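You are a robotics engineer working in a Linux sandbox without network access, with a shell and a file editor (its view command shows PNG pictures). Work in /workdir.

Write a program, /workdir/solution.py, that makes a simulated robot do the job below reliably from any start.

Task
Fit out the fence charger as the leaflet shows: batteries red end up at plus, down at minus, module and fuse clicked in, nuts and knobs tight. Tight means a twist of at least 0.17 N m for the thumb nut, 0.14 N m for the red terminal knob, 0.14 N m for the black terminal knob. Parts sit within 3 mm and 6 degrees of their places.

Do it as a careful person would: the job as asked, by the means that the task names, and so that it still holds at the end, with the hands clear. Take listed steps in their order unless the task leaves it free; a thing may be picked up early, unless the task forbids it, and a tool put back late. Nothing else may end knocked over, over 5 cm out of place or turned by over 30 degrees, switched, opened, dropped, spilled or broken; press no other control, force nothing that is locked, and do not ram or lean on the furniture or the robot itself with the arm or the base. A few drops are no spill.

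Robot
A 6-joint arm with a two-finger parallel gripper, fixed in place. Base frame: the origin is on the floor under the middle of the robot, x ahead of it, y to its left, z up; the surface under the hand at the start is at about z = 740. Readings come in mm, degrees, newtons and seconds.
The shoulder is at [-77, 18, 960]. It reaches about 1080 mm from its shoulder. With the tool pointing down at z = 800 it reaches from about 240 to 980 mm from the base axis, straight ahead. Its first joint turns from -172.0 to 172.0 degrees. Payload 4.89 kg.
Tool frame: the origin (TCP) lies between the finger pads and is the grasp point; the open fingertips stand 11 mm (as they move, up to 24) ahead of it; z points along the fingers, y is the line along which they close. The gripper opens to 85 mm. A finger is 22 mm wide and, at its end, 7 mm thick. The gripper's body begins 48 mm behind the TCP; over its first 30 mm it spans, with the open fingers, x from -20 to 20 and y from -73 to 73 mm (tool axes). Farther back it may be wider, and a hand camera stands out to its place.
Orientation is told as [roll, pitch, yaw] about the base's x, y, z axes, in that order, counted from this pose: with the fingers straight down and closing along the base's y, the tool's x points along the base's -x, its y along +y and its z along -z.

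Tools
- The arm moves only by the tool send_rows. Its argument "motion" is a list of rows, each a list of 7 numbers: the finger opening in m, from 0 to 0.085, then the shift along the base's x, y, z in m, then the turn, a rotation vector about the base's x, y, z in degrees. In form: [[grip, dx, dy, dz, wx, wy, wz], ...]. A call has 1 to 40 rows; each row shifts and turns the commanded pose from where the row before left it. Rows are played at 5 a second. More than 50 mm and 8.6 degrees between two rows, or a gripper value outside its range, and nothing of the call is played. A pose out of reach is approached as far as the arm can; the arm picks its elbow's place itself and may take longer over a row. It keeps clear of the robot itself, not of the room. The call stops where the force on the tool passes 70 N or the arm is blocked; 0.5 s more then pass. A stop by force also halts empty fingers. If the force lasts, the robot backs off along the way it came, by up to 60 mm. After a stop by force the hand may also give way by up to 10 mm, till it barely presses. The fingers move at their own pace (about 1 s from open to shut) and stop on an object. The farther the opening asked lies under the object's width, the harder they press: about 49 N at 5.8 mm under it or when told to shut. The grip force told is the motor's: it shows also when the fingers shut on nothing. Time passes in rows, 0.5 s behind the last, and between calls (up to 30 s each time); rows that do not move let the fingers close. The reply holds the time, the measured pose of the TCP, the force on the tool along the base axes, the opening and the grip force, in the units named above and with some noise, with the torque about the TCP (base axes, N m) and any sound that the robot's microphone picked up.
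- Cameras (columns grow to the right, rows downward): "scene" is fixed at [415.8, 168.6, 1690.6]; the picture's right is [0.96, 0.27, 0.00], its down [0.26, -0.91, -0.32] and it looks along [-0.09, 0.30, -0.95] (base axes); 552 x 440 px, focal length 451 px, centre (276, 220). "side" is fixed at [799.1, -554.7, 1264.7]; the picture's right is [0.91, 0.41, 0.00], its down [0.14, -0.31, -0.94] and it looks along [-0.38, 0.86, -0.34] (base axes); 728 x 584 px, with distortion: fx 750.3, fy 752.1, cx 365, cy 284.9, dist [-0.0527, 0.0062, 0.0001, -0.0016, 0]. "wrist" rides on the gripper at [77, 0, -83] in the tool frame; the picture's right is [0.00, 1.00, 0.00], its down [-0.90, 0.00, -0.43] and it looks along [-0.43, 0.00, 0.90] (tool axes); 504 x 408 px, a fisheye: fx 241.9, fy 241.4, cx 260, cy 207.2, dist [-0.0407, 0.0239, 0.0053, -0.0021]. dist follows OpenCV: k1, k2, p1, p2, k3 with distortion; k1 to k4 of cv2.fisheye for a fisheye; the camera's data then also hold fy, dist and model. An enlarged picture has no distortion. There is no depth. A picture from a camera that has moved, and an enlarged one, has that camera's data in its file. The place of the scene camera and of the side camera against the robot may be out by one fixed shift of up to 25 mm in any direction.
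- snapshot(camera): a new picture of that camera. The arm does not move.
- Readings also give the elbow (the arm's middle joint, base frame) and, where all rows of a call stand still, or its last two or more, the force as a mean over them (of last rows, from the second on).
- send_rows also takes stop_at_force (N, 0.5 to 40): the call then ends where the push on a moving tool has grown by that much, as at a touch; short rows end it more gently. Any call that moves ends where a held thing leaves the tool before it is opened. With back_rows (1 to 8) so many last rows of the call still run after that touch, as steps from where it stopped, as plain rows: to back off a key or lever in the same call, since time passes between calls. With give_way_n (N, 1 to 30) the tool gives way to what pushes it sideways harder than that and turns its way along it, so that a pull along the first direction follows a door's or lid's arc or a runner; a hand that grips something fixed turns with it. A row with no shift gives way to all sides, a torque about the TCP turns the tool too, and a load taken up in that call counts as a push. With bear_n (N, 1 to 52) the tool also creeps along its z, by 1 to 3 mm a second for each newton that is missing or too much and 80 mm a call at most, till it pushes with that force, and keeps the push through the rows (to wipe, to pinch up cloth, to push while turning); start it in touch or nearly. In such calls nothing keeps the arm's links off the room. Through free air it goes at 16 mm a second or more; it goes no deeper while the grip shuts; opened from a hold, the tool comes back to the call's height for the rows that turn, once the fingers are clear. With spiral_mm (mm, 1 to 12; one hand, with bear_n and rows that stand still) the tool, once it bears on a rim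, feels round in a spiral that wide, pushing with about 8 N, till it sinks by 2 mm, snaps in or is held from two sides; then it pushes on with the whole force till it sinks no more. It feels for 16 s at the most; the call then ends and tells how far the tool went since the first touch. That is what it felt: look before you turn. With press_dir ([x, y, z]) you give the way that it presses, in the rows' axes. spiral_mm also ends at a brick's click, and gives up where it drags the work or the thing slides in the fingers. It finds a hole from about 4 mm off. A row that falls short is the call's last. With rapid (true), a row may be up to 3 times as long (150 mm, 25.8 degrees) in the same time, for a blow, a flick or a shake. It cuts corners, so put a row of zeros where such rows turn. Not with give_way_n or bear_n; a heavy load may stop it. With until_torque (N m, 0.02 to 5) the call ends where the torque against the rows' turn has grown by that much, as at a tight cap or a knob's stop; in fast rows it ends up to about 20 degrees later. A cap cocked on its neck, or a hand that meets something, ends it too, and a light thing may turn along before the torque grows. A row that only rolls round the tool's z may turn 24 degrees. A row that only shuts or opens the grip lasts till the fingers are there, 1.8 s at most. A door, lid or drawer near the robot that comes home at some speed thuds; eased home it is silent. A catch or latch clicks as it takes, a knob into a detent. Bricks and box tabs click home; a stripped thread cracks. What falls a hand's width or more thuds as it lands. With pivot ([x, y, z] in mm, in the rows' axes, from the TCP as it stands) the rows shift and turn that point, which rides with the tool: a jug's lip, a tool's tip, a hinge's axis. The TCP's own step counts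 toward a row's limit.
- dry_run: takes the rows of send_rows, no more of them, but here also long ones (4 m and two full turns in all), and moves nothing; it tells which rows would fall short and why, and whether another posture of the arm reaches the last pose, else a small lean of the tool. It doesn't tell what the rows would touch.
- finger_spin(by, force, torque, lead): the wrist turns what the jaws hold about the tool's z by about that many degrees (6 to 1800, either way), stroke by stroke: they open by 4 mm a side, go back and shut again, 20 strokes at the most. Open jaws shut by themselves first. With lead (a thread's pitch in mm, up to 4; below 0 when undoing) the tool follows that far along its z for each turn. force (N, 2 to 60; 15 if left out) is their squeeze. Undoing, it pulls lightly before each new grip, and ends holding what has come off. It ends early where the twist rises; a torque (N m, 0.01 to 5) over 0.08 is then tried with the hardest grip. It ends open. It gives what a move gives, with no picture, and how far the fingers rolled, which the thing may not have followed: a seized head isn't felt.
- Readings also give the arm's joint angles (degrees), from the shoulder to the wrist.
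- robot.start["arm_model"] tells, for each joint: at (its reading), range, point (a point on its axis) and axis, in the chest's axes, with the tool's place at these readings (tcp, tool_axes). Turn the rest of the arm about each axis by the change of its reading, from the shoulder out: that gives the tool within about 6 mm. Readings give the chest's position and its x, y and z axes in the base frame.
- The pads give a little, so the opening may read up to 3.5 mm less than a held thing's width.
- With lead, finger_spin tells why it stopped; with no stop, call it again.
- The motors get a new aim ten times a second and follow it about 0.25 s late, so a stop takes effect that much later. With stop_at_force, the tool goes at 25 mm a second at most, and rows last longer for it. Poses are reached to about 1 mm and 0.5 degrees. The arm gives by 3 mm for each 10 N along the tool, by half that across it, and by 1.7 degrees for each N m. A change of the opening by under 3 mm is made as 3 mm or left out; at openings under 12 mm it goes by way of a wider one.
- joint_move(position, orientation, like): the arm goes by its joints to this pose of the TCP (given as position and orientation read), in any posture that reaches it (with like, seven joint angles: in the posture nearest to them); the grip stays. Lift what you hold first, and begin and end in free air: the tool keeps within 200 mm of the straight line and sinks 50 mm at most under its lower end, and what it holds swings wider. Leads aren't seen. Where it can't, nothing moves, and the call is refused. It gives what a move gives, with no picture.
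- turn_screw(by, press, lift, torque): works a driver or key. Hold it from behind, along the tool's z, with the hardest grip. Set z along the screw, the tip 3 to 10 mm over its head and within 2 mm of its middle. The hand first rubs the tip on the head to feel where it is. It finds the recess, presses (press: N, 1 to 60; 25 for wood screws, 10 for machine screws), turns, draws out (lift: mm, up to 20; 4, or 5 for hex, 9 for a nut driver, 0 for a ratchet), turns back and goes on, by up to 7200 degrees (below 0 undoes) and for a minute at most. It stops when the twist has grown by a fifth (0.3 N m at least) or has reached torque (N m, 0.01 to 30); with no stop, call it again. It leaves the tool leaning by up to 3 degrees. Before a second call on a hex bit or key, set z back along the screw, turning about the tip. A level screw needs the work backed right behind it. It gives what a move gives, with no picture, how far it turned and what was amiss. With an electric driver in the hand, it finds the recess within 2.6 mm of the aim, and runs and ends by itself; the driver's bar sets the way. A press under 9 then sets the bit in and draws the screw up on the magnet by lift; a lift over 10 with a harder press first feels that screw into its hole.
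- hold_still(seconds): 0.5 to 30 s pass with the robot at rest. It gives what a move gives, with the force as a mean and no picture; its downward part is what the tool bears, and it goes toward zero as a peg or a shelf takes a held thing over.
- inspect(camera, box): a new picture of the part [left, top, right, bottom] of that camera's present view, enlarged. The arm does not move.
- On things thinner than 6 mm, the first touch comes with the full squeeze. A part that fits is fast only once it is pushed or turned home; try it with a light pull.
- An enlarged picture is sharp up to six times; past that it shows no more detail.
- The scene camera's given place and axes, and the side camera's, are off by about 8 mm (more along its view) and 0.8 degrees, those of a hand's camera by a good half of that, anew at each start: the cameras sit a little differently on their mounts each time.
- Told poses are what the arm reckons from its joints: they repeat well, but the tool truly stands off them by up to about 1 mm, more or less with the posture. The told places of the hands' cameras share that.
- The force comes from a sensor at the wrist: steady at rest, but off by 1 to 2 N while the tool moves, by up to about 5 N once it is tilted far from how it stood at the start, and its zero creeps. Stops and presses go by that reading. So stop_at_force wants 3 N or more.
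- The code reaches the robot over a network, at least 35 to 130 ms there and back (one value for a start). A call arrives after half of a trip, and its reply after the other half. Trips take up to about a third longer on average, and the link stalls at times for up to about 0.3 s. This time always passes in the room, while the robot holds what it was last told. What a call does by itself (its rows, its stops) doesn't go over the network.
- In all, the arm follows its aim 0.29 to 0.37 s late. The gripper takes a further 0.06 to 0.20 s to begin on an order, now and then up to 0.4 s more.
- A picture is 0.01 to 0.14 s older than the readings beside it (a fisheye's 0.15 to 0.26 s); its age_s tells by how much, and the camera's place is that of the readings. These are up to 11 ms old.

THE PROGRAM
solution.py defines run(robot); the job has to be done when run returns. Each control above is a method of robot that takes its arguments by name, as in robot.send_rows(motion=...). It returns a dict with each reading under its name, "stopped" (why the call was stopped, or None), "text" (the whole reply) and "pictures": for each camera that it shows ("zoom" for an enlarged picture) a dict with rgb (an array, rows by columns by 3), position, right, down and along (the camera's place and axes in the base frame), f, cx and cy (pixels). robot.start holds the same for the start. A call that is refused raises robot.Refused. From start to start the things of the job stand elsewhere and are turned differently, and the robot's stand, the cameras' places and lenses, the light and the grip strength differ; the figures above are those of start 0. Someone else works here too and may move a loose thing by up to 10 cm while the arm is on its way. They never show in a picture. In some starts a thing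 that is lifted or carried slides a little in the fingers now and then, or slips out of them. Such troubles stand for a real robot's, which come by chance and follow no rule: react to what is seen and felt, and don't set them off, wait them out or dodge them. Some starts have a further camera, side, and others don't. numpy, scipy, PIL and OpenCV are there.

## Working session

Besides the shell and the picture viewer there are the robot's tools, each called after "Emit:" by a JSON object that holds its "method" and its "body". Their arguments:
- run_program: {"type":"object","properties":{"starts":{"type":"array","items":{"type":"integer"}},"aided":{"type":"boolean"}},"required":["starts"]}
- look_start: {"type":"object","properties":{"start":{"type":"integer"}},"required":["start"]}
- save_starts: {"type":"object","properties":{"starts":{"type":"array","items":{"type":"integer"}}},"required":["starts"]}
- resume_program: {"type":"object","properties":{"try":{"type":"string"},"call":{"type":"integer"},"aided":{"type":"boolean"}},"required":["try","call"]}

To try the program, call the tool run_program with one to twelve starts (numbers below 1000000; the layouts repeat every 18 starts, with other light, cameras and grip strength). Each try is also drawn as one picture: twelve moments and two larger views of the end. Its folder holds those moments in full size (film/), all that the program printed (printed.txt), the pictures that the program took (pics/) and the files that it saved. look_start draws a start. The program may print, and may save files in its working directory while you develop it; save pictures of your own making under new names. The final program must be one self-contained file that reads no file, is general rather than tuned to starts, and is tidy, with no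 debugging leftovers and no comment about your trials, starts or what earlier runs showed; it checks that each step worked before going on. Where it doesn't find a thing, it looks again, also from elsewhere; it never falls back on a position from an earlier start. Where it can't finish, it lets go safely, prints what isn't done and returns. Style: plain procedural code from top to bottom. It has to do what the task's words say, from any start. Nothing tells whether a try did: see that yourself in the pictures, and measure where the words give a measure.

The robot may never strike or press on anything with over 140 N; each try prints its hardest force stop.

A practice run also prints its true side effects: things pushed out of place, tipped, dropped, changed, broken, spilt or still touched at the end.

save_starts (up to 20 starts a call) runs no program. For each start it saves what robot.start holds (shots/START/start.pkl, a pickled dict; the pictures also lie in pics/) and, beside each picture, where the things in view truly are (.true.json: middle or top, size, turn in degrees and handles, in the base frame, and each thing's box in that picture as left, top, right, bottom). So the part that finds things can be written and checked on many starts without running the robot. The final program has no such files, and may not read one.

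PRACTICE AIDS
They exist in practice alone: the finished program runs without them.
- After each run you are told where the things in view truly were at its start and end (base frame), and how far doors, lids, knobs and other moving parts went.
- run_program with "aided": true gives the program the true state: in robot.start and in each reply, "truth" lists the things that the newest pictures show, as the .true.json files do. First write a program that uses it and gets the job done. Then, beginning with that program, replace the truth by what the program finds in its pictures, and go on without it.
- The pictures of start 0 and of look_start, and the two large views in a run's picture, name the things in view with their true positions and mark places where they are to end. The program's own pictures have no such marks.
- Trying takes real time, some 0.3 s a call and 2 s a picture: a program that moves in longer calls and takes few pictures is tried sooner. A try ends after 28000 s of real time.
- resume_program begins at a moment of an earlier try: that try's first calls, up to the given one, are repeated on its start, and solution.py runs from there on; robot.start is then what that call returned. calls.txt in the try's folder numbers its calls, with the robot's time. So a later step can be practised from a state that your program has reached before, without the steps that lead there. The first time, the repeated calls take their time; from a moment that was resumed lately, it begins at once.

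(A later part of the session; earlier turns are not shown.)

Emit:
{"method": "run_program", "body": {"starts": [12,13,14,16,17,38,39,43], "aided": true}}

```text
start 12: the program ran to its end; ended at 967 s after 529 calls; force stops 0; side effects: none; picture: runs/013_start12/film.png
truly, at the start (base frame, mm): fence charger case middle [360.0, 633.0, 785.0], turned 118.0 degrees; battery middle [79.0, 819.0, 762.0], turned -45.0 degrees; battery middle [117.0, 778.0, 762.0], turned -45.0 degrees; battery middle [157.0, 739.0, 762.0], turned -45.0 degrees; battery middle [144.0, 884.0, 762.0], turned -45.0 degrees; battery middle [184.0, 844.0, 762.0], turned -45.0 degrees; battery middle [222.0, 804.0, 762.0], turned -45.0 degrees; battery cover middle [546.0, 311.0, 761.0], turned -109.0 degrees; thumb nut middle [165.0, 515.0, 747.0], turned 12.0 degrees; thumb nut middle [209.0, 538.0, 747.0], turned -116.0 degrees; red terminal knob middle [320.0, 474.0, 751.0], turned -11.0 degrees; black terminal knob middle [224.0, 388.0, 751.0], turned 140.0 degrees; pulse module middle [530.0, 495.0, 770.0], turned -45.0 degrees; blade fuse middle [300.0, 388.0, 744.0], turned -58.0 degrees
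truly, at the end (base frame, mm): fence charger case middle [359.0, 632.0, 785.0], turned 118.0 degrees; battery middle [344.0, 610.0, 779.0], turned 149.0 degrees; battery middle [431.0, 549.0, 779.0], turned 172.0 degrees; battery middle [386.0, 632.0, 779.0], turned 168.0 degrees; battery middle [389.0, 527.0, 779.0], turned 134.0 degrees; battery middle [408.0, 590.0, 779.0], turned 162.0 degrees; battery middle [367.0, 569.0, 779.0], turned 166.0 degrees; battery cover middle [388.0, 580.0, 809.0], turned -62.0 degrees; thumb nut middle [423.0, 512.0, 821.0], turned -22.0 degrees; thumb nut middle [352.0, 646.0, 821.0], turned -132.0 degrees; red terminal knob middle [362.0, 708.0, 799.0], turned 2.0 degrees; black terminal knob middle [336.0, 758.0, 799.0], turned 154.0 degrees; pulse module middle [276.0, 721.0, 803.0], turned -62.0 degrees; blade fuse middle [302.0, 672.0, 794.0], turned 118.0 degrees; leaflet middle [579.0, 769.0, 873.0], turned -43.0 degrees
529 967s Done: the fence charger is fitted out.
calls 529 clock 967.2 real 962 cpu 25

start 13: the program ran to its end; ended at 1024 s after 551 calls; force stops 0; side effects: none; picture: runs/013_start13/film.png
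truly, at the start (base frame, mm): fence charger case middle [478.0, 648.0, 785.0], turned -52.0 degrees; battery middle [149.0, 819.0, 762.0], turned -45.0 degrees; battery middle [188.0, 778.0, 762.0], turned -45.0 degrees; battery middle [228.0, 739.0, 762.0], turned -45.0 degrees; battery middle [214.0, 884.0, 762.0], turned -45.0 degrees; battery middle [254.0, 844.0, 762.0], turned -45.0 degrees; battery middle [293.0, 804.0, 762.0], turned -45.0 degrees; battery cover middle [723.0, 307.0, 761.0], turned -123.0 degrees; thumb nut middle [232.0, 502.0, 747.0], turned -36.0 degrees; thumb nut middle [414.0, 488.0, 747.0], turned -39.0 degrees; red terminal knob middle [324.0, 505.0, 751.0], turned 42.0 degrees; black terminal knob middle [463.0, 416.0, 751.0], turned -122.0 degrees; pulse module middle [627.0, 369.0, 755.0], turned -32.0 degrees; blade fuse middle [399.0, 378.0, 744.0], turned -111.0 degrees
truly, at the end (base frame, mm): fence charger case middle [478.0, 648.0, 785.0], turned -52.0 degrees; battery middle [489.0, 673.0, 779.0], turned 170.0 degrees; battery middle [394.0, 718.0, 779.0], turned 157.0 degrees; battery middle [460.0, 710.0, 779.0], turned 142.0 degrees; battery middle [432.0, 747.0, 779.0], turned 95.0 degrees; battery middle [423.0, 681.0, 779.0], turned 156.0 degrees; battery middle [452.0, 644.0, 779.0], turned 139.0 degrees; battery cover middle [441.0, 695.0, 809.0], turned -53.0 degrees; thumb nut middle [488.0, 635.0, 821.0], turned -65.0 degrees; thumb nut middle [396.0, 756.0, 821.0], turned -45.0 degrees; red terminal knob middle [488.0, 572.0, 799.0], turned 17.0 degrees; black terminal knob middle [523.0, 528.0, 799.0], turned -124.0 degrees; pulse module middle [575.0, 575.0, 802.0], turned 128.0 degrees; blade fuse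 middle [541.0, 618.0, 794.0], turned -52.0 degrees; leaflet middle [573.0, 869.0, 873.0], turned -50.0 degrees
487 896s Trying again: the fingers did not get hold of the black knob.
551 1024s Done: the fence charger is fitted out.
calls 551 clock 1023.8 real 997 cpu 27

start 14: the program ran to its end; ended at 1502 s after 911 calls; force stops 0; side effects: none; picture: runs/013_start14/film.png
truly, at the start (base frame, mm): fence charger case middle [336.0, 711.0, 785.0], turned -38.0 degrees; battery middle [79.0, 890.0, 762.0], turned -45.0 degrees; battery middle [117.0, 849.0, 762.0], turned -45.0 degrees; battery middle [157.0, 809.0, 762.0], turned -45.0 degrees; battery middle [144.0, 955.0, 762.0], turned -45.0 degrees; battery middle [183.0, 915.0, 762.0], turned -45.0 degrees; battery middle [222.0, 874.0, 762.0], turned -45.0 degrees; battery cover middle [708.0, 533.0, 761.0], turned 74.0 degrees; thumb nut middle [147.0, 577.0, 747.0], turned -135.0 degrees; thumb nut middle [199.0, 567.0, 747.0], turned 113.0 degrees; red terminal knob middle [239.0, 501.0, 751.0], turned 78.0 degrees; black terminal knob middle [296.0, 528.0, 751.0], turned 79.0 degrees; pulse module middle [530.0, 566.0, 770.0], turned -45.0 degrees; blade fuse middle [348.0, 397.0, 744.0], turned 12.0 degrees
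truly, at the end (base frame, mm): fence charger case middle [335.0, 711.0, 785.0], turned -38.0 degrees; battery middle [266.0, 796.0, 779.0], turned 112.0 degrees; battery middle [237.0, 759.0, 779.0], turned 152.0 degrees; battery middle [303.0, 766.0, 779.0], turned 150.0 degrees; battery middle [273.0, 730.0, 779.0], turned -157.0 degrees; battery middle [339.0, 738.0, 779.0], turned 170.0 degrees; battery middle [311.0, 701.0, 779.0], turned 145.0 degrees; battery cover middle [289.0, 748.0, 809.0], turned 142.0 degrees; thumb nut middle [228.0, 795.0, 821.0], turned -152.0 degrees; thumb nut middle [348.0, 701.0, 821.0], turned 95.0 degrees; red terminal knob middle [239.0, 501.0, 751.0], turned 78.0 degrees; black terminal knob middle [296.0, 528.0, 751.0], turned 79.0 degrees; pulse module middle [447.0, 664.0, 802.0], turned -38.0 degrees; blade fuse middle [269.0, 724.0, 819.0], turned -38.0 degrees; leaflet middle [429.0, 935.0, 873.0], turned -41.0 degrees
383 710s Trying again: the fuse cannot reach its seat in this grip.
478 849s Trying again: the fuse cannot be taken in a fitting grip.
563 973s Trying again: the fuse cannot be taken in a fitting grip.
649 1105s Trying again: the fuse cannot be taken in a fitting grip.
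909 1499s Stopped: the fuse could not be fitted.
911 1502s Not done: fuse, red knob, black knob
calls 911 clock 1501.6 real 1143 cpu 49

start 16: the program ran to its end; ended at 970 s after 501 calls; force stops 0; side effects: none; picture: runs/013_start16/film.png
truly, at the start (base frame, mm): fence charger case middle [459.0, 636.0, 785.0], turned -37.0 degrees; battery middle [150.0, 819.0, 762.0], turned -45.0 degrees; battery middle [188.0, 778.0, 762.0], turned -45.0 degrees; battery middle [228.0, 739.0, 762.0], turned -45.0 degrees; battery middle [215.0, 884.0, 762.0], turned -45.0 degrees; battery middle [254.0, 844.0, 762.0], turned -45.0 degrees; battery middle [293.0, 804.0, 762.0], turned -45.0 degrees; battery cover middle [625.0, 258.0, 761.0], turned 121.0 degrees; thumb nut middle [161.0, 590.0, 747.0], turned -21.0 degrees; thumb nut middle [358.0, 540.0, 747.0], turned -72.0 degrees; red terminal knob middle [425.0, 507.0, 751.0], turned -142.0 degrees; black terminal knob middle [324.0, 444.0, 751.0], turned 92.0 degrees; pulse module middle [601.0, 495.0, 770.0], turned -45.0 degrees; blade fuse middle [559.0, 452.0, 762.0], turned -45.0 degrees
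truly, at the end (base frame, mm): fence charger case middle [459.0, 636.0, 785.0], turned -37.0 degrees; battery middle [463.0, 663.0, 779.0], turned -173.0 degrees; battery middle [359.0, 682.0, 779.0], turned 158.0 degrees; battery middle [426.0, 691.0, 779.0], turned 147.0 degrees; battery middle [397.0, 654.0, 779.0], turned -159.0 degrees; battery middle [388.0, 719.0, 779.0], turned 95.0 degrees; battery middle [435.0, 625.0, 779.0], turned 140.0 degrees; battery cover middle [411.0, 673.0, 809.0], turned 143.0 degrees; thumb nut middle [472.0, 626.0, 821.0], turned -40.0 degrees; thumb nut middle [351.0, 718.0, 821.0], turned -77.0 degrees; red terminal knob middle [489.0, 566.0, 799.0], turned -148.0 degrees; black terminal knob middle [533.0, 532.0, 799.0], turned 85.0 degrees; pulse module middle [571.0, 591.0, 802.0], turned -37.0 degrees; blade fuse middle [528.0, 624.0, 795.0], turned -36.0 degrees; leaflet middle [598.0, 820.0, 873.0], turned -43.0 degrees
501 970s Done: the fence charger is fitted out.
calls 501 clock 970.2 real 937 cpu 23

start 17: the program ran to its end; ended at 1006 s after 563 calls; force stops 0; side effects: none; picture: runs/013_start17/film.png
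truly, at the start (base frame, mm): fence charger case middle [628.0, 121.0, 785.0], turned -89.0 degrees; battery middle [535.0, 473.0, 762.0], turned -90.0 degrees; battery middle [533.0, 417.0, 762.0], turned -90.0 degrees; battery middle [533.0, 361.0, 762.0], turned -90.0 degrees; battery middle [627.0, 473.0, 762.0], turned -90.0 degrees; battery middle [627.0, 417.0, 762.0], turned -90.0 degrees; battery middle [625.0, 361.0, 762.0], turned -90.0 degrees; battery cover middle [695.0, -210.0, 761.0], turned 15.0 degrees; thumb nut middle [477.0, 312.0, 747.0], turned -88.0 degrees; thumb nut middle [404.0, 212.0, 747.0], turned -164.0 degrees; red terminal knob middle [403.0, 145.0, 751.0], turned -73.0 degrees; black terminal knob middle [502.0, 92.0, 751.0], turned 22.0 degrees; pulse module middle [625.0, -75.0, 770.0], turned -90.0 degrees; blade fuse middle [565.0, -75.0, 762.0], turned -90.0 degrees; pillar middle [690.0, -415.0, 834.0], turned -90.0 degrees
truly, at the end (base frame, mm): fence charger case middle [627.0, 121.0, 785.0], turned -89.0 degrees; battery middle [648.0, 229.0, 779.0], turned 155.0 degrees; battery middle [602.0, 228.0, 779.0], turned 95.0 degrees; battery middle [649.0, 182.0, 779.0], turned 105.0 degrees; battery middle [602.0, 180.0, 779.0], turned 134.0 degrees; battery middle [650.0, 135.0, 779.0], turned 136.0 degrees; battery middle [603.0, 133.0, 779.0], turned 89.0 degrees; battery cover middle [626.0, 180.0, 809.0], turned 92.0 degrees; thumb nut middle [624.0, 257.0, 821.0], turned -110.0 degrees; thumb nut middle [627.0, 105.0, 821.0], turned 169.0 degrees; red terminal knob middle [590.0, 54.0, 799.0], turned -88.0 degrees; black terminal knob middle [591.0, -2.0, 799.0], turned 7.0 degrees; pulse module middle [661.0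, 4.0, 803.0], turned -89.0 degrees; blade fuse middle [660.0, 59.0, 795.0], turned -89.0 degrees; leaflet middle [847.0, 160.0, 873.0], turned -99.0 degrees
223 382s Trying again: the cover is no longer where it was.
563 1006s Done: the fence charger is fitted out.
calls 563 clock 1006.2 real 985 cpu 27

start 38: the program ran to its end; ended at 1040 s after 538 calls; force stops 0; side effects: none; picture: runs/013_start38/film.png
truly, at the start (base frame, mm): fence charger case middle [325.0, 657.0, 785.0], turned -49.0 degrees; battery middle [79.0, 890.0, 762.0], turned -45.0 degrees; battery middle [117.0, 849.0, 762.0], turned -45.0 degrees; battery middle [157.0, 809.0, 762.0], turned -45.0 degrees; battery middle [144.0, 955.0, 762.0], turned -45.0 degrees; battery middle [184.0, 915.0, 762.0], turned -45.0 degrees; battery middle [222.0, 874.0, 762.0], turned -45.0 degrees; battery cover middle [570.0, 415.0, 761.0], turned -120.0 degrees; thumb nut middle [127.0, 691.0, 747.0], turned -65.0 degrees; thumb nut middle [215.0, 484.0, 747.0], turned -95.0 degrees; red terminal knob middle [214.0, 567.0, 751.0], turned 139.0 degrees; black terminal knob middle [304.0, 492.0, 751.0], turned -48.0 degrees; pulse module middle [530.0, 566.0, 770.0], turned -45.0 degrees; blade fuse middle [431.0, 482.0, 744.0], turned -123.0 degrees; leaflet middle [610.0, 768.0, 873.0], turned -45.0 degrees
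truly, at the end (base frame, mm): fence charger case middle [325.0, 657.0, 785.0], turned -50.0 degrees; battery middle [274.0, 754.0, 779.0], turned -156.0 degrees; battery middle [237.0, 723.0, 779.0], turned 152.0 degrees; battery middle [304.0, 718.0, 779.0], turned 143.0 degrees; battery middle [334.0, 682.0, 779.0], turned 172.0 degrees; battery middle [269.0, 688.0, 779.0], turned -169.0 degrees; battery middle [299.0, 652.0, 779.0], turned 141.0 degrees; battery cover middle [286.0, 703.0, 809.0], turned -49.0 degrees; thumb nut middle [237.0, 760.0, 821.0], turned -78.0 degrees; thumb nut middle [335.0, 645.0, 821.0], turned -117.0 degrees; red terminal knob middle [339.0, 582.0, 799.0], turned 141.0 degrees; black terminal knob middle [375.0, 539.0, 799.0], turned -51.0 degrees; pulse module middle [425.0, 589.0, 803.0], turned -50.0 degrees; blade fuse middle [390.0, 630.0, 794.0], turned -50.0 degrees; leaflet middle [610.0, 768.0, 873.0], turned -45.0 degrees
367 695s Trying again: the fuse cannot reach its seat in this grip.
538 1040s Done: the fence charger is fitted out.
calls 538 clock 1039.6 real 978 cpu 28

start 39: the program ran to its end; ended at 1004 s after 541 calls; force stops 0; side effects: none; picture: runs/013_start39/film.png
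truly, at the start (base frame, mm): fence charger case middle [397.0, 645.0, 785.0], turned -39.0 degrees; battery middle [79.0, 819.0, 762.0], turned -45.0 degrees; battery middle [117.0, 778.0, 762.0], turned -45.0 degrees; battery middle [157.0, 739.0, 762.0], turned -45.0 degrees; battery middle [144.0, 884.0, 762.0], turned -45.0 degrees; battery middle [184.0, 844.0, 762.0], turned -45.0 degrees; battery middle [222.0, 804.0, 762.0], turned -45.0 degrees; battery cover middle [632.0, 340.0, 761.0], turned -14.0 degrees; thumb nut middle [217.0, 653.0, 747.0], turned 94.0 degrees; thumb nut middle [256.0, 609.0, 747.0], turned -117.0 degrees; red terminal knob middle [261.0, 537.0, 751.0], turned -159.0 degrees; black terminal knob middle [393.0, 471.0, 751.0], turned 37.0 degrees; pulse module middle [530.0, 495.0, 770.0], turned -45.0 degrees; blade fuse middle [395.0, 386.0, 744.0], turned -169.0 degrees
truly, at the end (base frame, mm): fence charger case middle [396.0, 644.0, 785.0], turned -39.0 degrees; battery middle [401.0, 671.0, 779.0], turned -176.0 degrees; battery middle [298.0, 693.0, 779.0], turned 153.0 degrees; battery middle [364.0, 700.0, 779.0], turned 152.0 degrees; battery middle [335.0, 663.0, 779.0], turned -158.0 degrees; battery middle [328.0, 730.0, 779.0], turned 108.0 degrees; battery middle [371.0, 634.0, 779.0], turned 134.0 degrees; battery cover middle [349.0, 681.0, 809.0], turned 141.0 degrees; thumb nut middle [290.0, 729.0, 821.0], turned 62.0 degrees; thumb nut middle [409.0, 634.0, 821.0], turned -139.0 degrees; red terminal knob middle [424.0, 573.0, 799.0], turned -166.0 degrees; black terminal knob middle [467.0, 538.0, 799.0], turned 32.0 degrees; pulse module middle [508.0, 595.0, 803.0], turned -39.0 degrees; blade fuse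 middle [464.0, 630.0, 794.0], turned -39.0 degrees; leaflet middle [539.0, 791.0, 873.0], turned -44.0 degrees
541 1004s Done: the fence charger is fitted out.
calls 541 clock 1003.5 real 986 cpu 28

start 43: the program ran to its end; ended at 1190 s after 628 calls; force stops 1, the hardest at 88 N; side effects: none; picture: runs/013_start43/film.png
truly, at the start (base frame, mm): fence charger case middle [394.0, 712.0, 785.0], turned -46.0 degrees; battery middle [114.0, 854.0, 762.0], turned -45.0 degrees; battery middle [153.0, 814.0, 762.0], turned -45.0 degrees; battery middle [192.0, 774.0, 762.0], turned -45.0 degrees; battery middle [179.0, 919.0, 762.0], turned -45.0 degrees; battery middle [219.0, 880.0, 762.0], turned -45.0 degrees; battery middle [257.0, 839.0, 762.0], turned -45.0 degrees; battery cover middle [583.0, 291.0, 761.0], turned 127.0 degrees; thumb nut middle [279.0, 614.0, 747.0], turned 122.0 degrees; thumb nut middle [223.0, 659.0, 747.0], turned 115.0 degrees; red terminal knob middle [349.0, 527.0, 751.0], turned 179.0 degrees; black terminal knob middle [400.0, 431.0, 751.0], turned -96.0 degrees; pulse module middle [663.0, 624.0, 755.0], turned 21.0 degrees; blade fuse middle [577.0, 445.0, 744.0], turned 139.0 degrees; tree spindle middle [774.0, 208.0, 854.0], turned -45.0 degrees; pillar middle [852.0, 336.0, 834.0], turned -45.0 degrees
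truly, at the end (base frame, mm): fence charger case middle [393.0, 711.0, 785.0], turned -45.0 degrees; battery middle [401.0, 737.0, 779.0], turned 176.0 degrees; battery middle [301.0, 771.0, 779.0], turned 161.0 degrees; battery middle [368.0, 770.0, 779.0], turned 145.0 degrees; battery middle [334.0, 738.0, 779.0], turned 177.0 degrees; battery middle [334.0, 804.0, 779.0], turned -106.0 degrees; battery middle [367.0, 704.0, 779.0], turned 140.0 degrees; battery cover middle [350.0, 754.0, 809.0], turned -45.0 degrees; thumb nut middle [404.0, 700.0, 821.0], turned 109.0 degrees; thumb nut middle [297.0, 808.0, 821.0], turned 105.0 degrees; red terminal knob middle [419.0, 650.0, 800.0], turned 141.0 degrees; black terminal knob middle [400.0, 431.0, 751.0], turned -96.0 degrees; pulse module middle [498.0, 650.0, 802.0], turned 135.0 degrees; blade fuse middle [459.0, 690.0, 794.0], turned 134.0 degrees; leaflet middle [513.0, 929.0, 873.0], turned -35.0 degrees
476 887s Trying again: the red knob slipped out of the fingers.
585 1077s Trying again: something is in the way of the fingers at the red knob.
591 1094s Trying again: something is in the way of the fingers at the red knob.
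597 1110s Trying again: something is in the way of the fingers at the red knob.
625 1182s Stopped: the red knob could not be fitted.
628 1189s Not done: red knob, black knob
calls 628 clock 1189.3 real 969 cpu 31
```

```bash
cd /workdir; awk '/== fit \(.fuse/{f=1} f' runs/013_start14/log.txt | cut -c1-130 | head -24; echo; awk '/== fit \(.fuse/{f=1} f' runs/013_start38/log.txt | cut -c1-130 | head -24; echo; awk '/== fit \(.red/{f=1} f' runs/013_start43/log.txt | cut -c1-130 | head -50
```

```text
352 659s == fit ('fuse',)
354 662s fuse at [349. 394. 745.] 0.95 grip 29 45 0.3 lean 0 rest True
356 665s   close look [-0.8 -0.3  0.  -0.  -0.   0.1] 0.91
362 676s   gripped fuse gap 28.8 force [0.4 0.  2.4] touched False
365 681s   hold [-1.6  0.9 -0.6] [ -0.  -14.3  -0.1] 0.91
373 693s fuse at [264. 723. 820.] 0.98 grip 29 45 0.3 lean 70 rest False
375 697s   close look [-0.2 -0.8  0.  -0.  -0.  -0.8] 0.68
382 708s   gripped fuse gap 28.8 force [-1.6 -0.3 -1.9] touched False
383 710s Trying again: the fuse cannot reach its seat in this grip.
385 711s   hold [-0.5  0.7  0.3] [-0.  -0.1  0.3] 0.98
393 725s   case [-0.6  -1.16 -0.3   0.    0.    0.17] 0.68
395 726s fuse at [264. 723. 820.] 0.99 grip 29 45 0.1 lean 0 rest True
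397 729s   close look [0.1 0.3 0.  0.  0.  0.2] 0.91
405 741s   gripped fuse gap 28.8 force [ 0.1 -0.   1. ] touched False
408 745s   hold [-2.1  1.5 -0.8] [ 0.1 -7.9  0.2] 0.91
417 758s fuse at [265. 722. 820.] 0.99 grip 29 45 0.1 lean 0 rest True
419 761s   close look [ 0.1  0.1  0.   0.   0.  -0. ] 0.9
424 770s   gripped fuse gap 28.8 force [ 0.5 -0.4  1. ] touched False
427 773s   hold [-1.3  1.2 -0.7] [ 0.  -7.3  0.2] 0.97
436 786s fuse at [266. 722. 820.] 0.99 grip 29 45 0.1 lean 0 rest True
438 789s   close look [ 0.1  0.4  0.   0.  -0.   0.1] 0.92
444 799s   gripped fuse gap 28.8 force [ 0.4 -0.   1. ] touched False
447 802s   hold [-1.3  1.5 -1. ] [ 0.1 -8.7  0.5] 0.89
457 817s fuse at [265. 722. 820.] 0.99 grip 29 45 0.1 lean 0 rest True

324 629s == fit ('fuse',)
326 631s fuse at [426. 484. 745.] 1.0 grip 29 45 0.4 lean 0 rest True
328 635s   close look [-0.1 -0.4  0.  -0.  -0.  -0.3] 0.91
336 648s   gripped fuse gap 28.8 force [ 0.6  0.2 -0.3] touched False
339 654s   hold [-1.2 -0.2  1. ] [-0.  -1.9 -0. ] 0.81
349 669s fuse at [259. 679. 819.] 0.98 grip 29 45 0.5 lean 70 rest False
351 673s   close look [-0.1 -0.2  0.  -0.   0.   0.4] 0.73
360 687s   gripped fuse gap 28.8 force [2.8 1.8 0.9] touched False
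363 693s   case [ 0.17  0.2  -0.26  0.    0.   -0.03] 0.96
364 693s   hold [ 4.3  1.  -2.6] [ 0.   8.  -0.2] 0.83
366 695s   case [-0.22 -0.18  0.21  0.    0.    0.06] 0.97
367 695s   hold [-4.4  0.1  4.3] [ 0.  -7.7 -0.4] 0.99
367 695s Trying again: the fuse cannot reach its seat in this grip.
370 701s   hold [-1.  -0.4 -0.9] [-0.   0.1 -0.1] 0.91
376 712s   case [-0.44 -0.35 -0.32  0.    0.    0.04] 0.74
378 714s fuse at [259. 678. 819.] 0.98 grip 29 45 0.5 lean 70 rest False
380 718s   close look [ 0.2 -0.6  0.   0.  -0.  -0.5] 0.86
389 732s   gripped fuse gap 28.8 force [2.8 2.1 0.9] touched False
392 739s   case [ 0.61  0.61  0.32  0.    0.   -0.07] 0.92
393 739s   hold [0.  0.5 1.2] [-0.   0.2 -0.3] 0.98
397 746s     push 0.1 [-0.2 -0.5  4.2] 
398 747s     push 0.9 [-0.7 -0.9  7.9] 
399 749s     push 2.1 [-1.  -1.2 11.3] 
400 750s     push 3.5 [-1.2 -1.4 12.6] 

461 864s == fit ('red knob',)
463 866s red knob at [349. 527. 757.] 0.94 grip 25 41 0.0 lean 0 rest False
465 868s   close look [0.7 0.1 0.  0.  0.  1. ] 0.86
474 883s   gripped red knob gap 25.2 force [ 0.  -0.1  0.5] touched False
476 887s Trying again: the red knob slipped out of the fingers.
479 891s   case [-0.88  0.49 -0.57  0.    0.    0.29] 0.65
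483 897s red knob at [428. 499. 754.] 0.9 grip 21.9 37.9 2.4 lean 0 rest True
485 901s   close look [-0.9 -0.   0.  -0.   0.  -2.6] 0.66
492 913s   gripped red knob gap 22.4 force [0.  0.1 0.4] touched False
495 920s   hold [-0.1  0.   1.3] [ 0.  -0.2 -0.5] 0.68
504 936s red knob at [284. 551. 754.] 0.76 grip 21.9 37.9 2.4 lean 0 rest True
506 940s   close look [ 0.5 -1.9  0.  -0.  -0.   9. ] 0.64
512 951s   gripped red knob gap 22.1 force [-0.1 -0.   0.5] touched False
515 958s   hold [-2.2 -1.7  0.2] [ 0.   0.  -0.7] 0.74
522 972s red knob at [370. 521. 754.] 0.85 grip 21.9 37.9 2.5 lean 0 rest True
524 976s   close look [-0.2 -0.4  0.  -0.  -0.  -0.7] 0.72
531 988s   gripped red knob gap 22.4 force [ 0.2 -0.2  0.4] touched False
534 996s   hold [ 0.1 -0.4  1.5] [ 0.   0.1 -0.5] 0.65
543 1012s red knob at [281. 547. 757.] 0.79 grip 25 41 0.0 lean 0 rest False
545 1015s   close look [ 0.2 -0.1  0.   0.   0.   0.8] 0.68
552 1027s   gripped red knob gap 25.2 force [0.4 0.1 0. ] touched False
555 1031s   case [-0.17  0.5   0.21  0.    0.   -0.22] 0.91
556 1031s   hold [-2.3  0.8  0.4] [ 0.  -0.1 -0. ] 0.71
560 1038s   try 0 in by 0.9 False force [ 0.5 -0.1 -0.1] off [ 0.4 -0. ] 
562 1039s   hold [-0.3 -0.1 -0.1] [ 0.   0.2 -0. ] 0.72
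565 1044s   try 1 in by 0.9 False force [0.4 0.4 0.8] off [0.3 0.6] 
569 1049s   try 2 in by 0.8 False force [-0.2  1.2  1.4] off [0.  0.1] 
572 1054s   try 3 in by 0.7 False force [ 0.3 -0.3  0.9] off [-0.1  0.3] 
574 1055s   hold [16.7 -1.   0.4] [-0.   9.3  0.1] 0.8
578 1062s   try 4 in by 9.5 True force [0.2 0.1 0.7] off [0.3 0.4] 
585 1077s Trying again: something is in the way of the fingers at the red knob.
588 1084s   case [-0.11 -0.28 -0.05  0.    0.    0.33] 0.69
591 1094s Trying again: something is in the way of the fingers at the red knob.
594 1101s   case [-0.3  -0.28 -0.02  0.    0.    0.17] 0.67
597 1110s Trying again: something is in the way of the fingers at the red knob.
600 1117s   case [-0.06  0.02  0.02  0.    0.    0.1 ] 0.68
604 1128s Trying again: something is in the way of the fingers at the red knob.
607 1135s   case [-0.19 -0.05 -0.01  0.    0.    0.08] 0.66
610 1145s Trying again: something is in the way of the fingers at the red knob.
613 1152s   case [ 0.08 -0.16  0.    0.    0.    0.02] 0.69
616 1162s Trying again: something is in the way of the fingers at the red knob.
619 1169s   case [-0.22  0.09 -0.06  0.    0.    0.01] 0.7
625 1182s Trying again: something is in the way of the fingers at the red knob.
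625 1182s Stopped: the red knob could not be fitted.
628 1189s Not done: red knob, black knob
```

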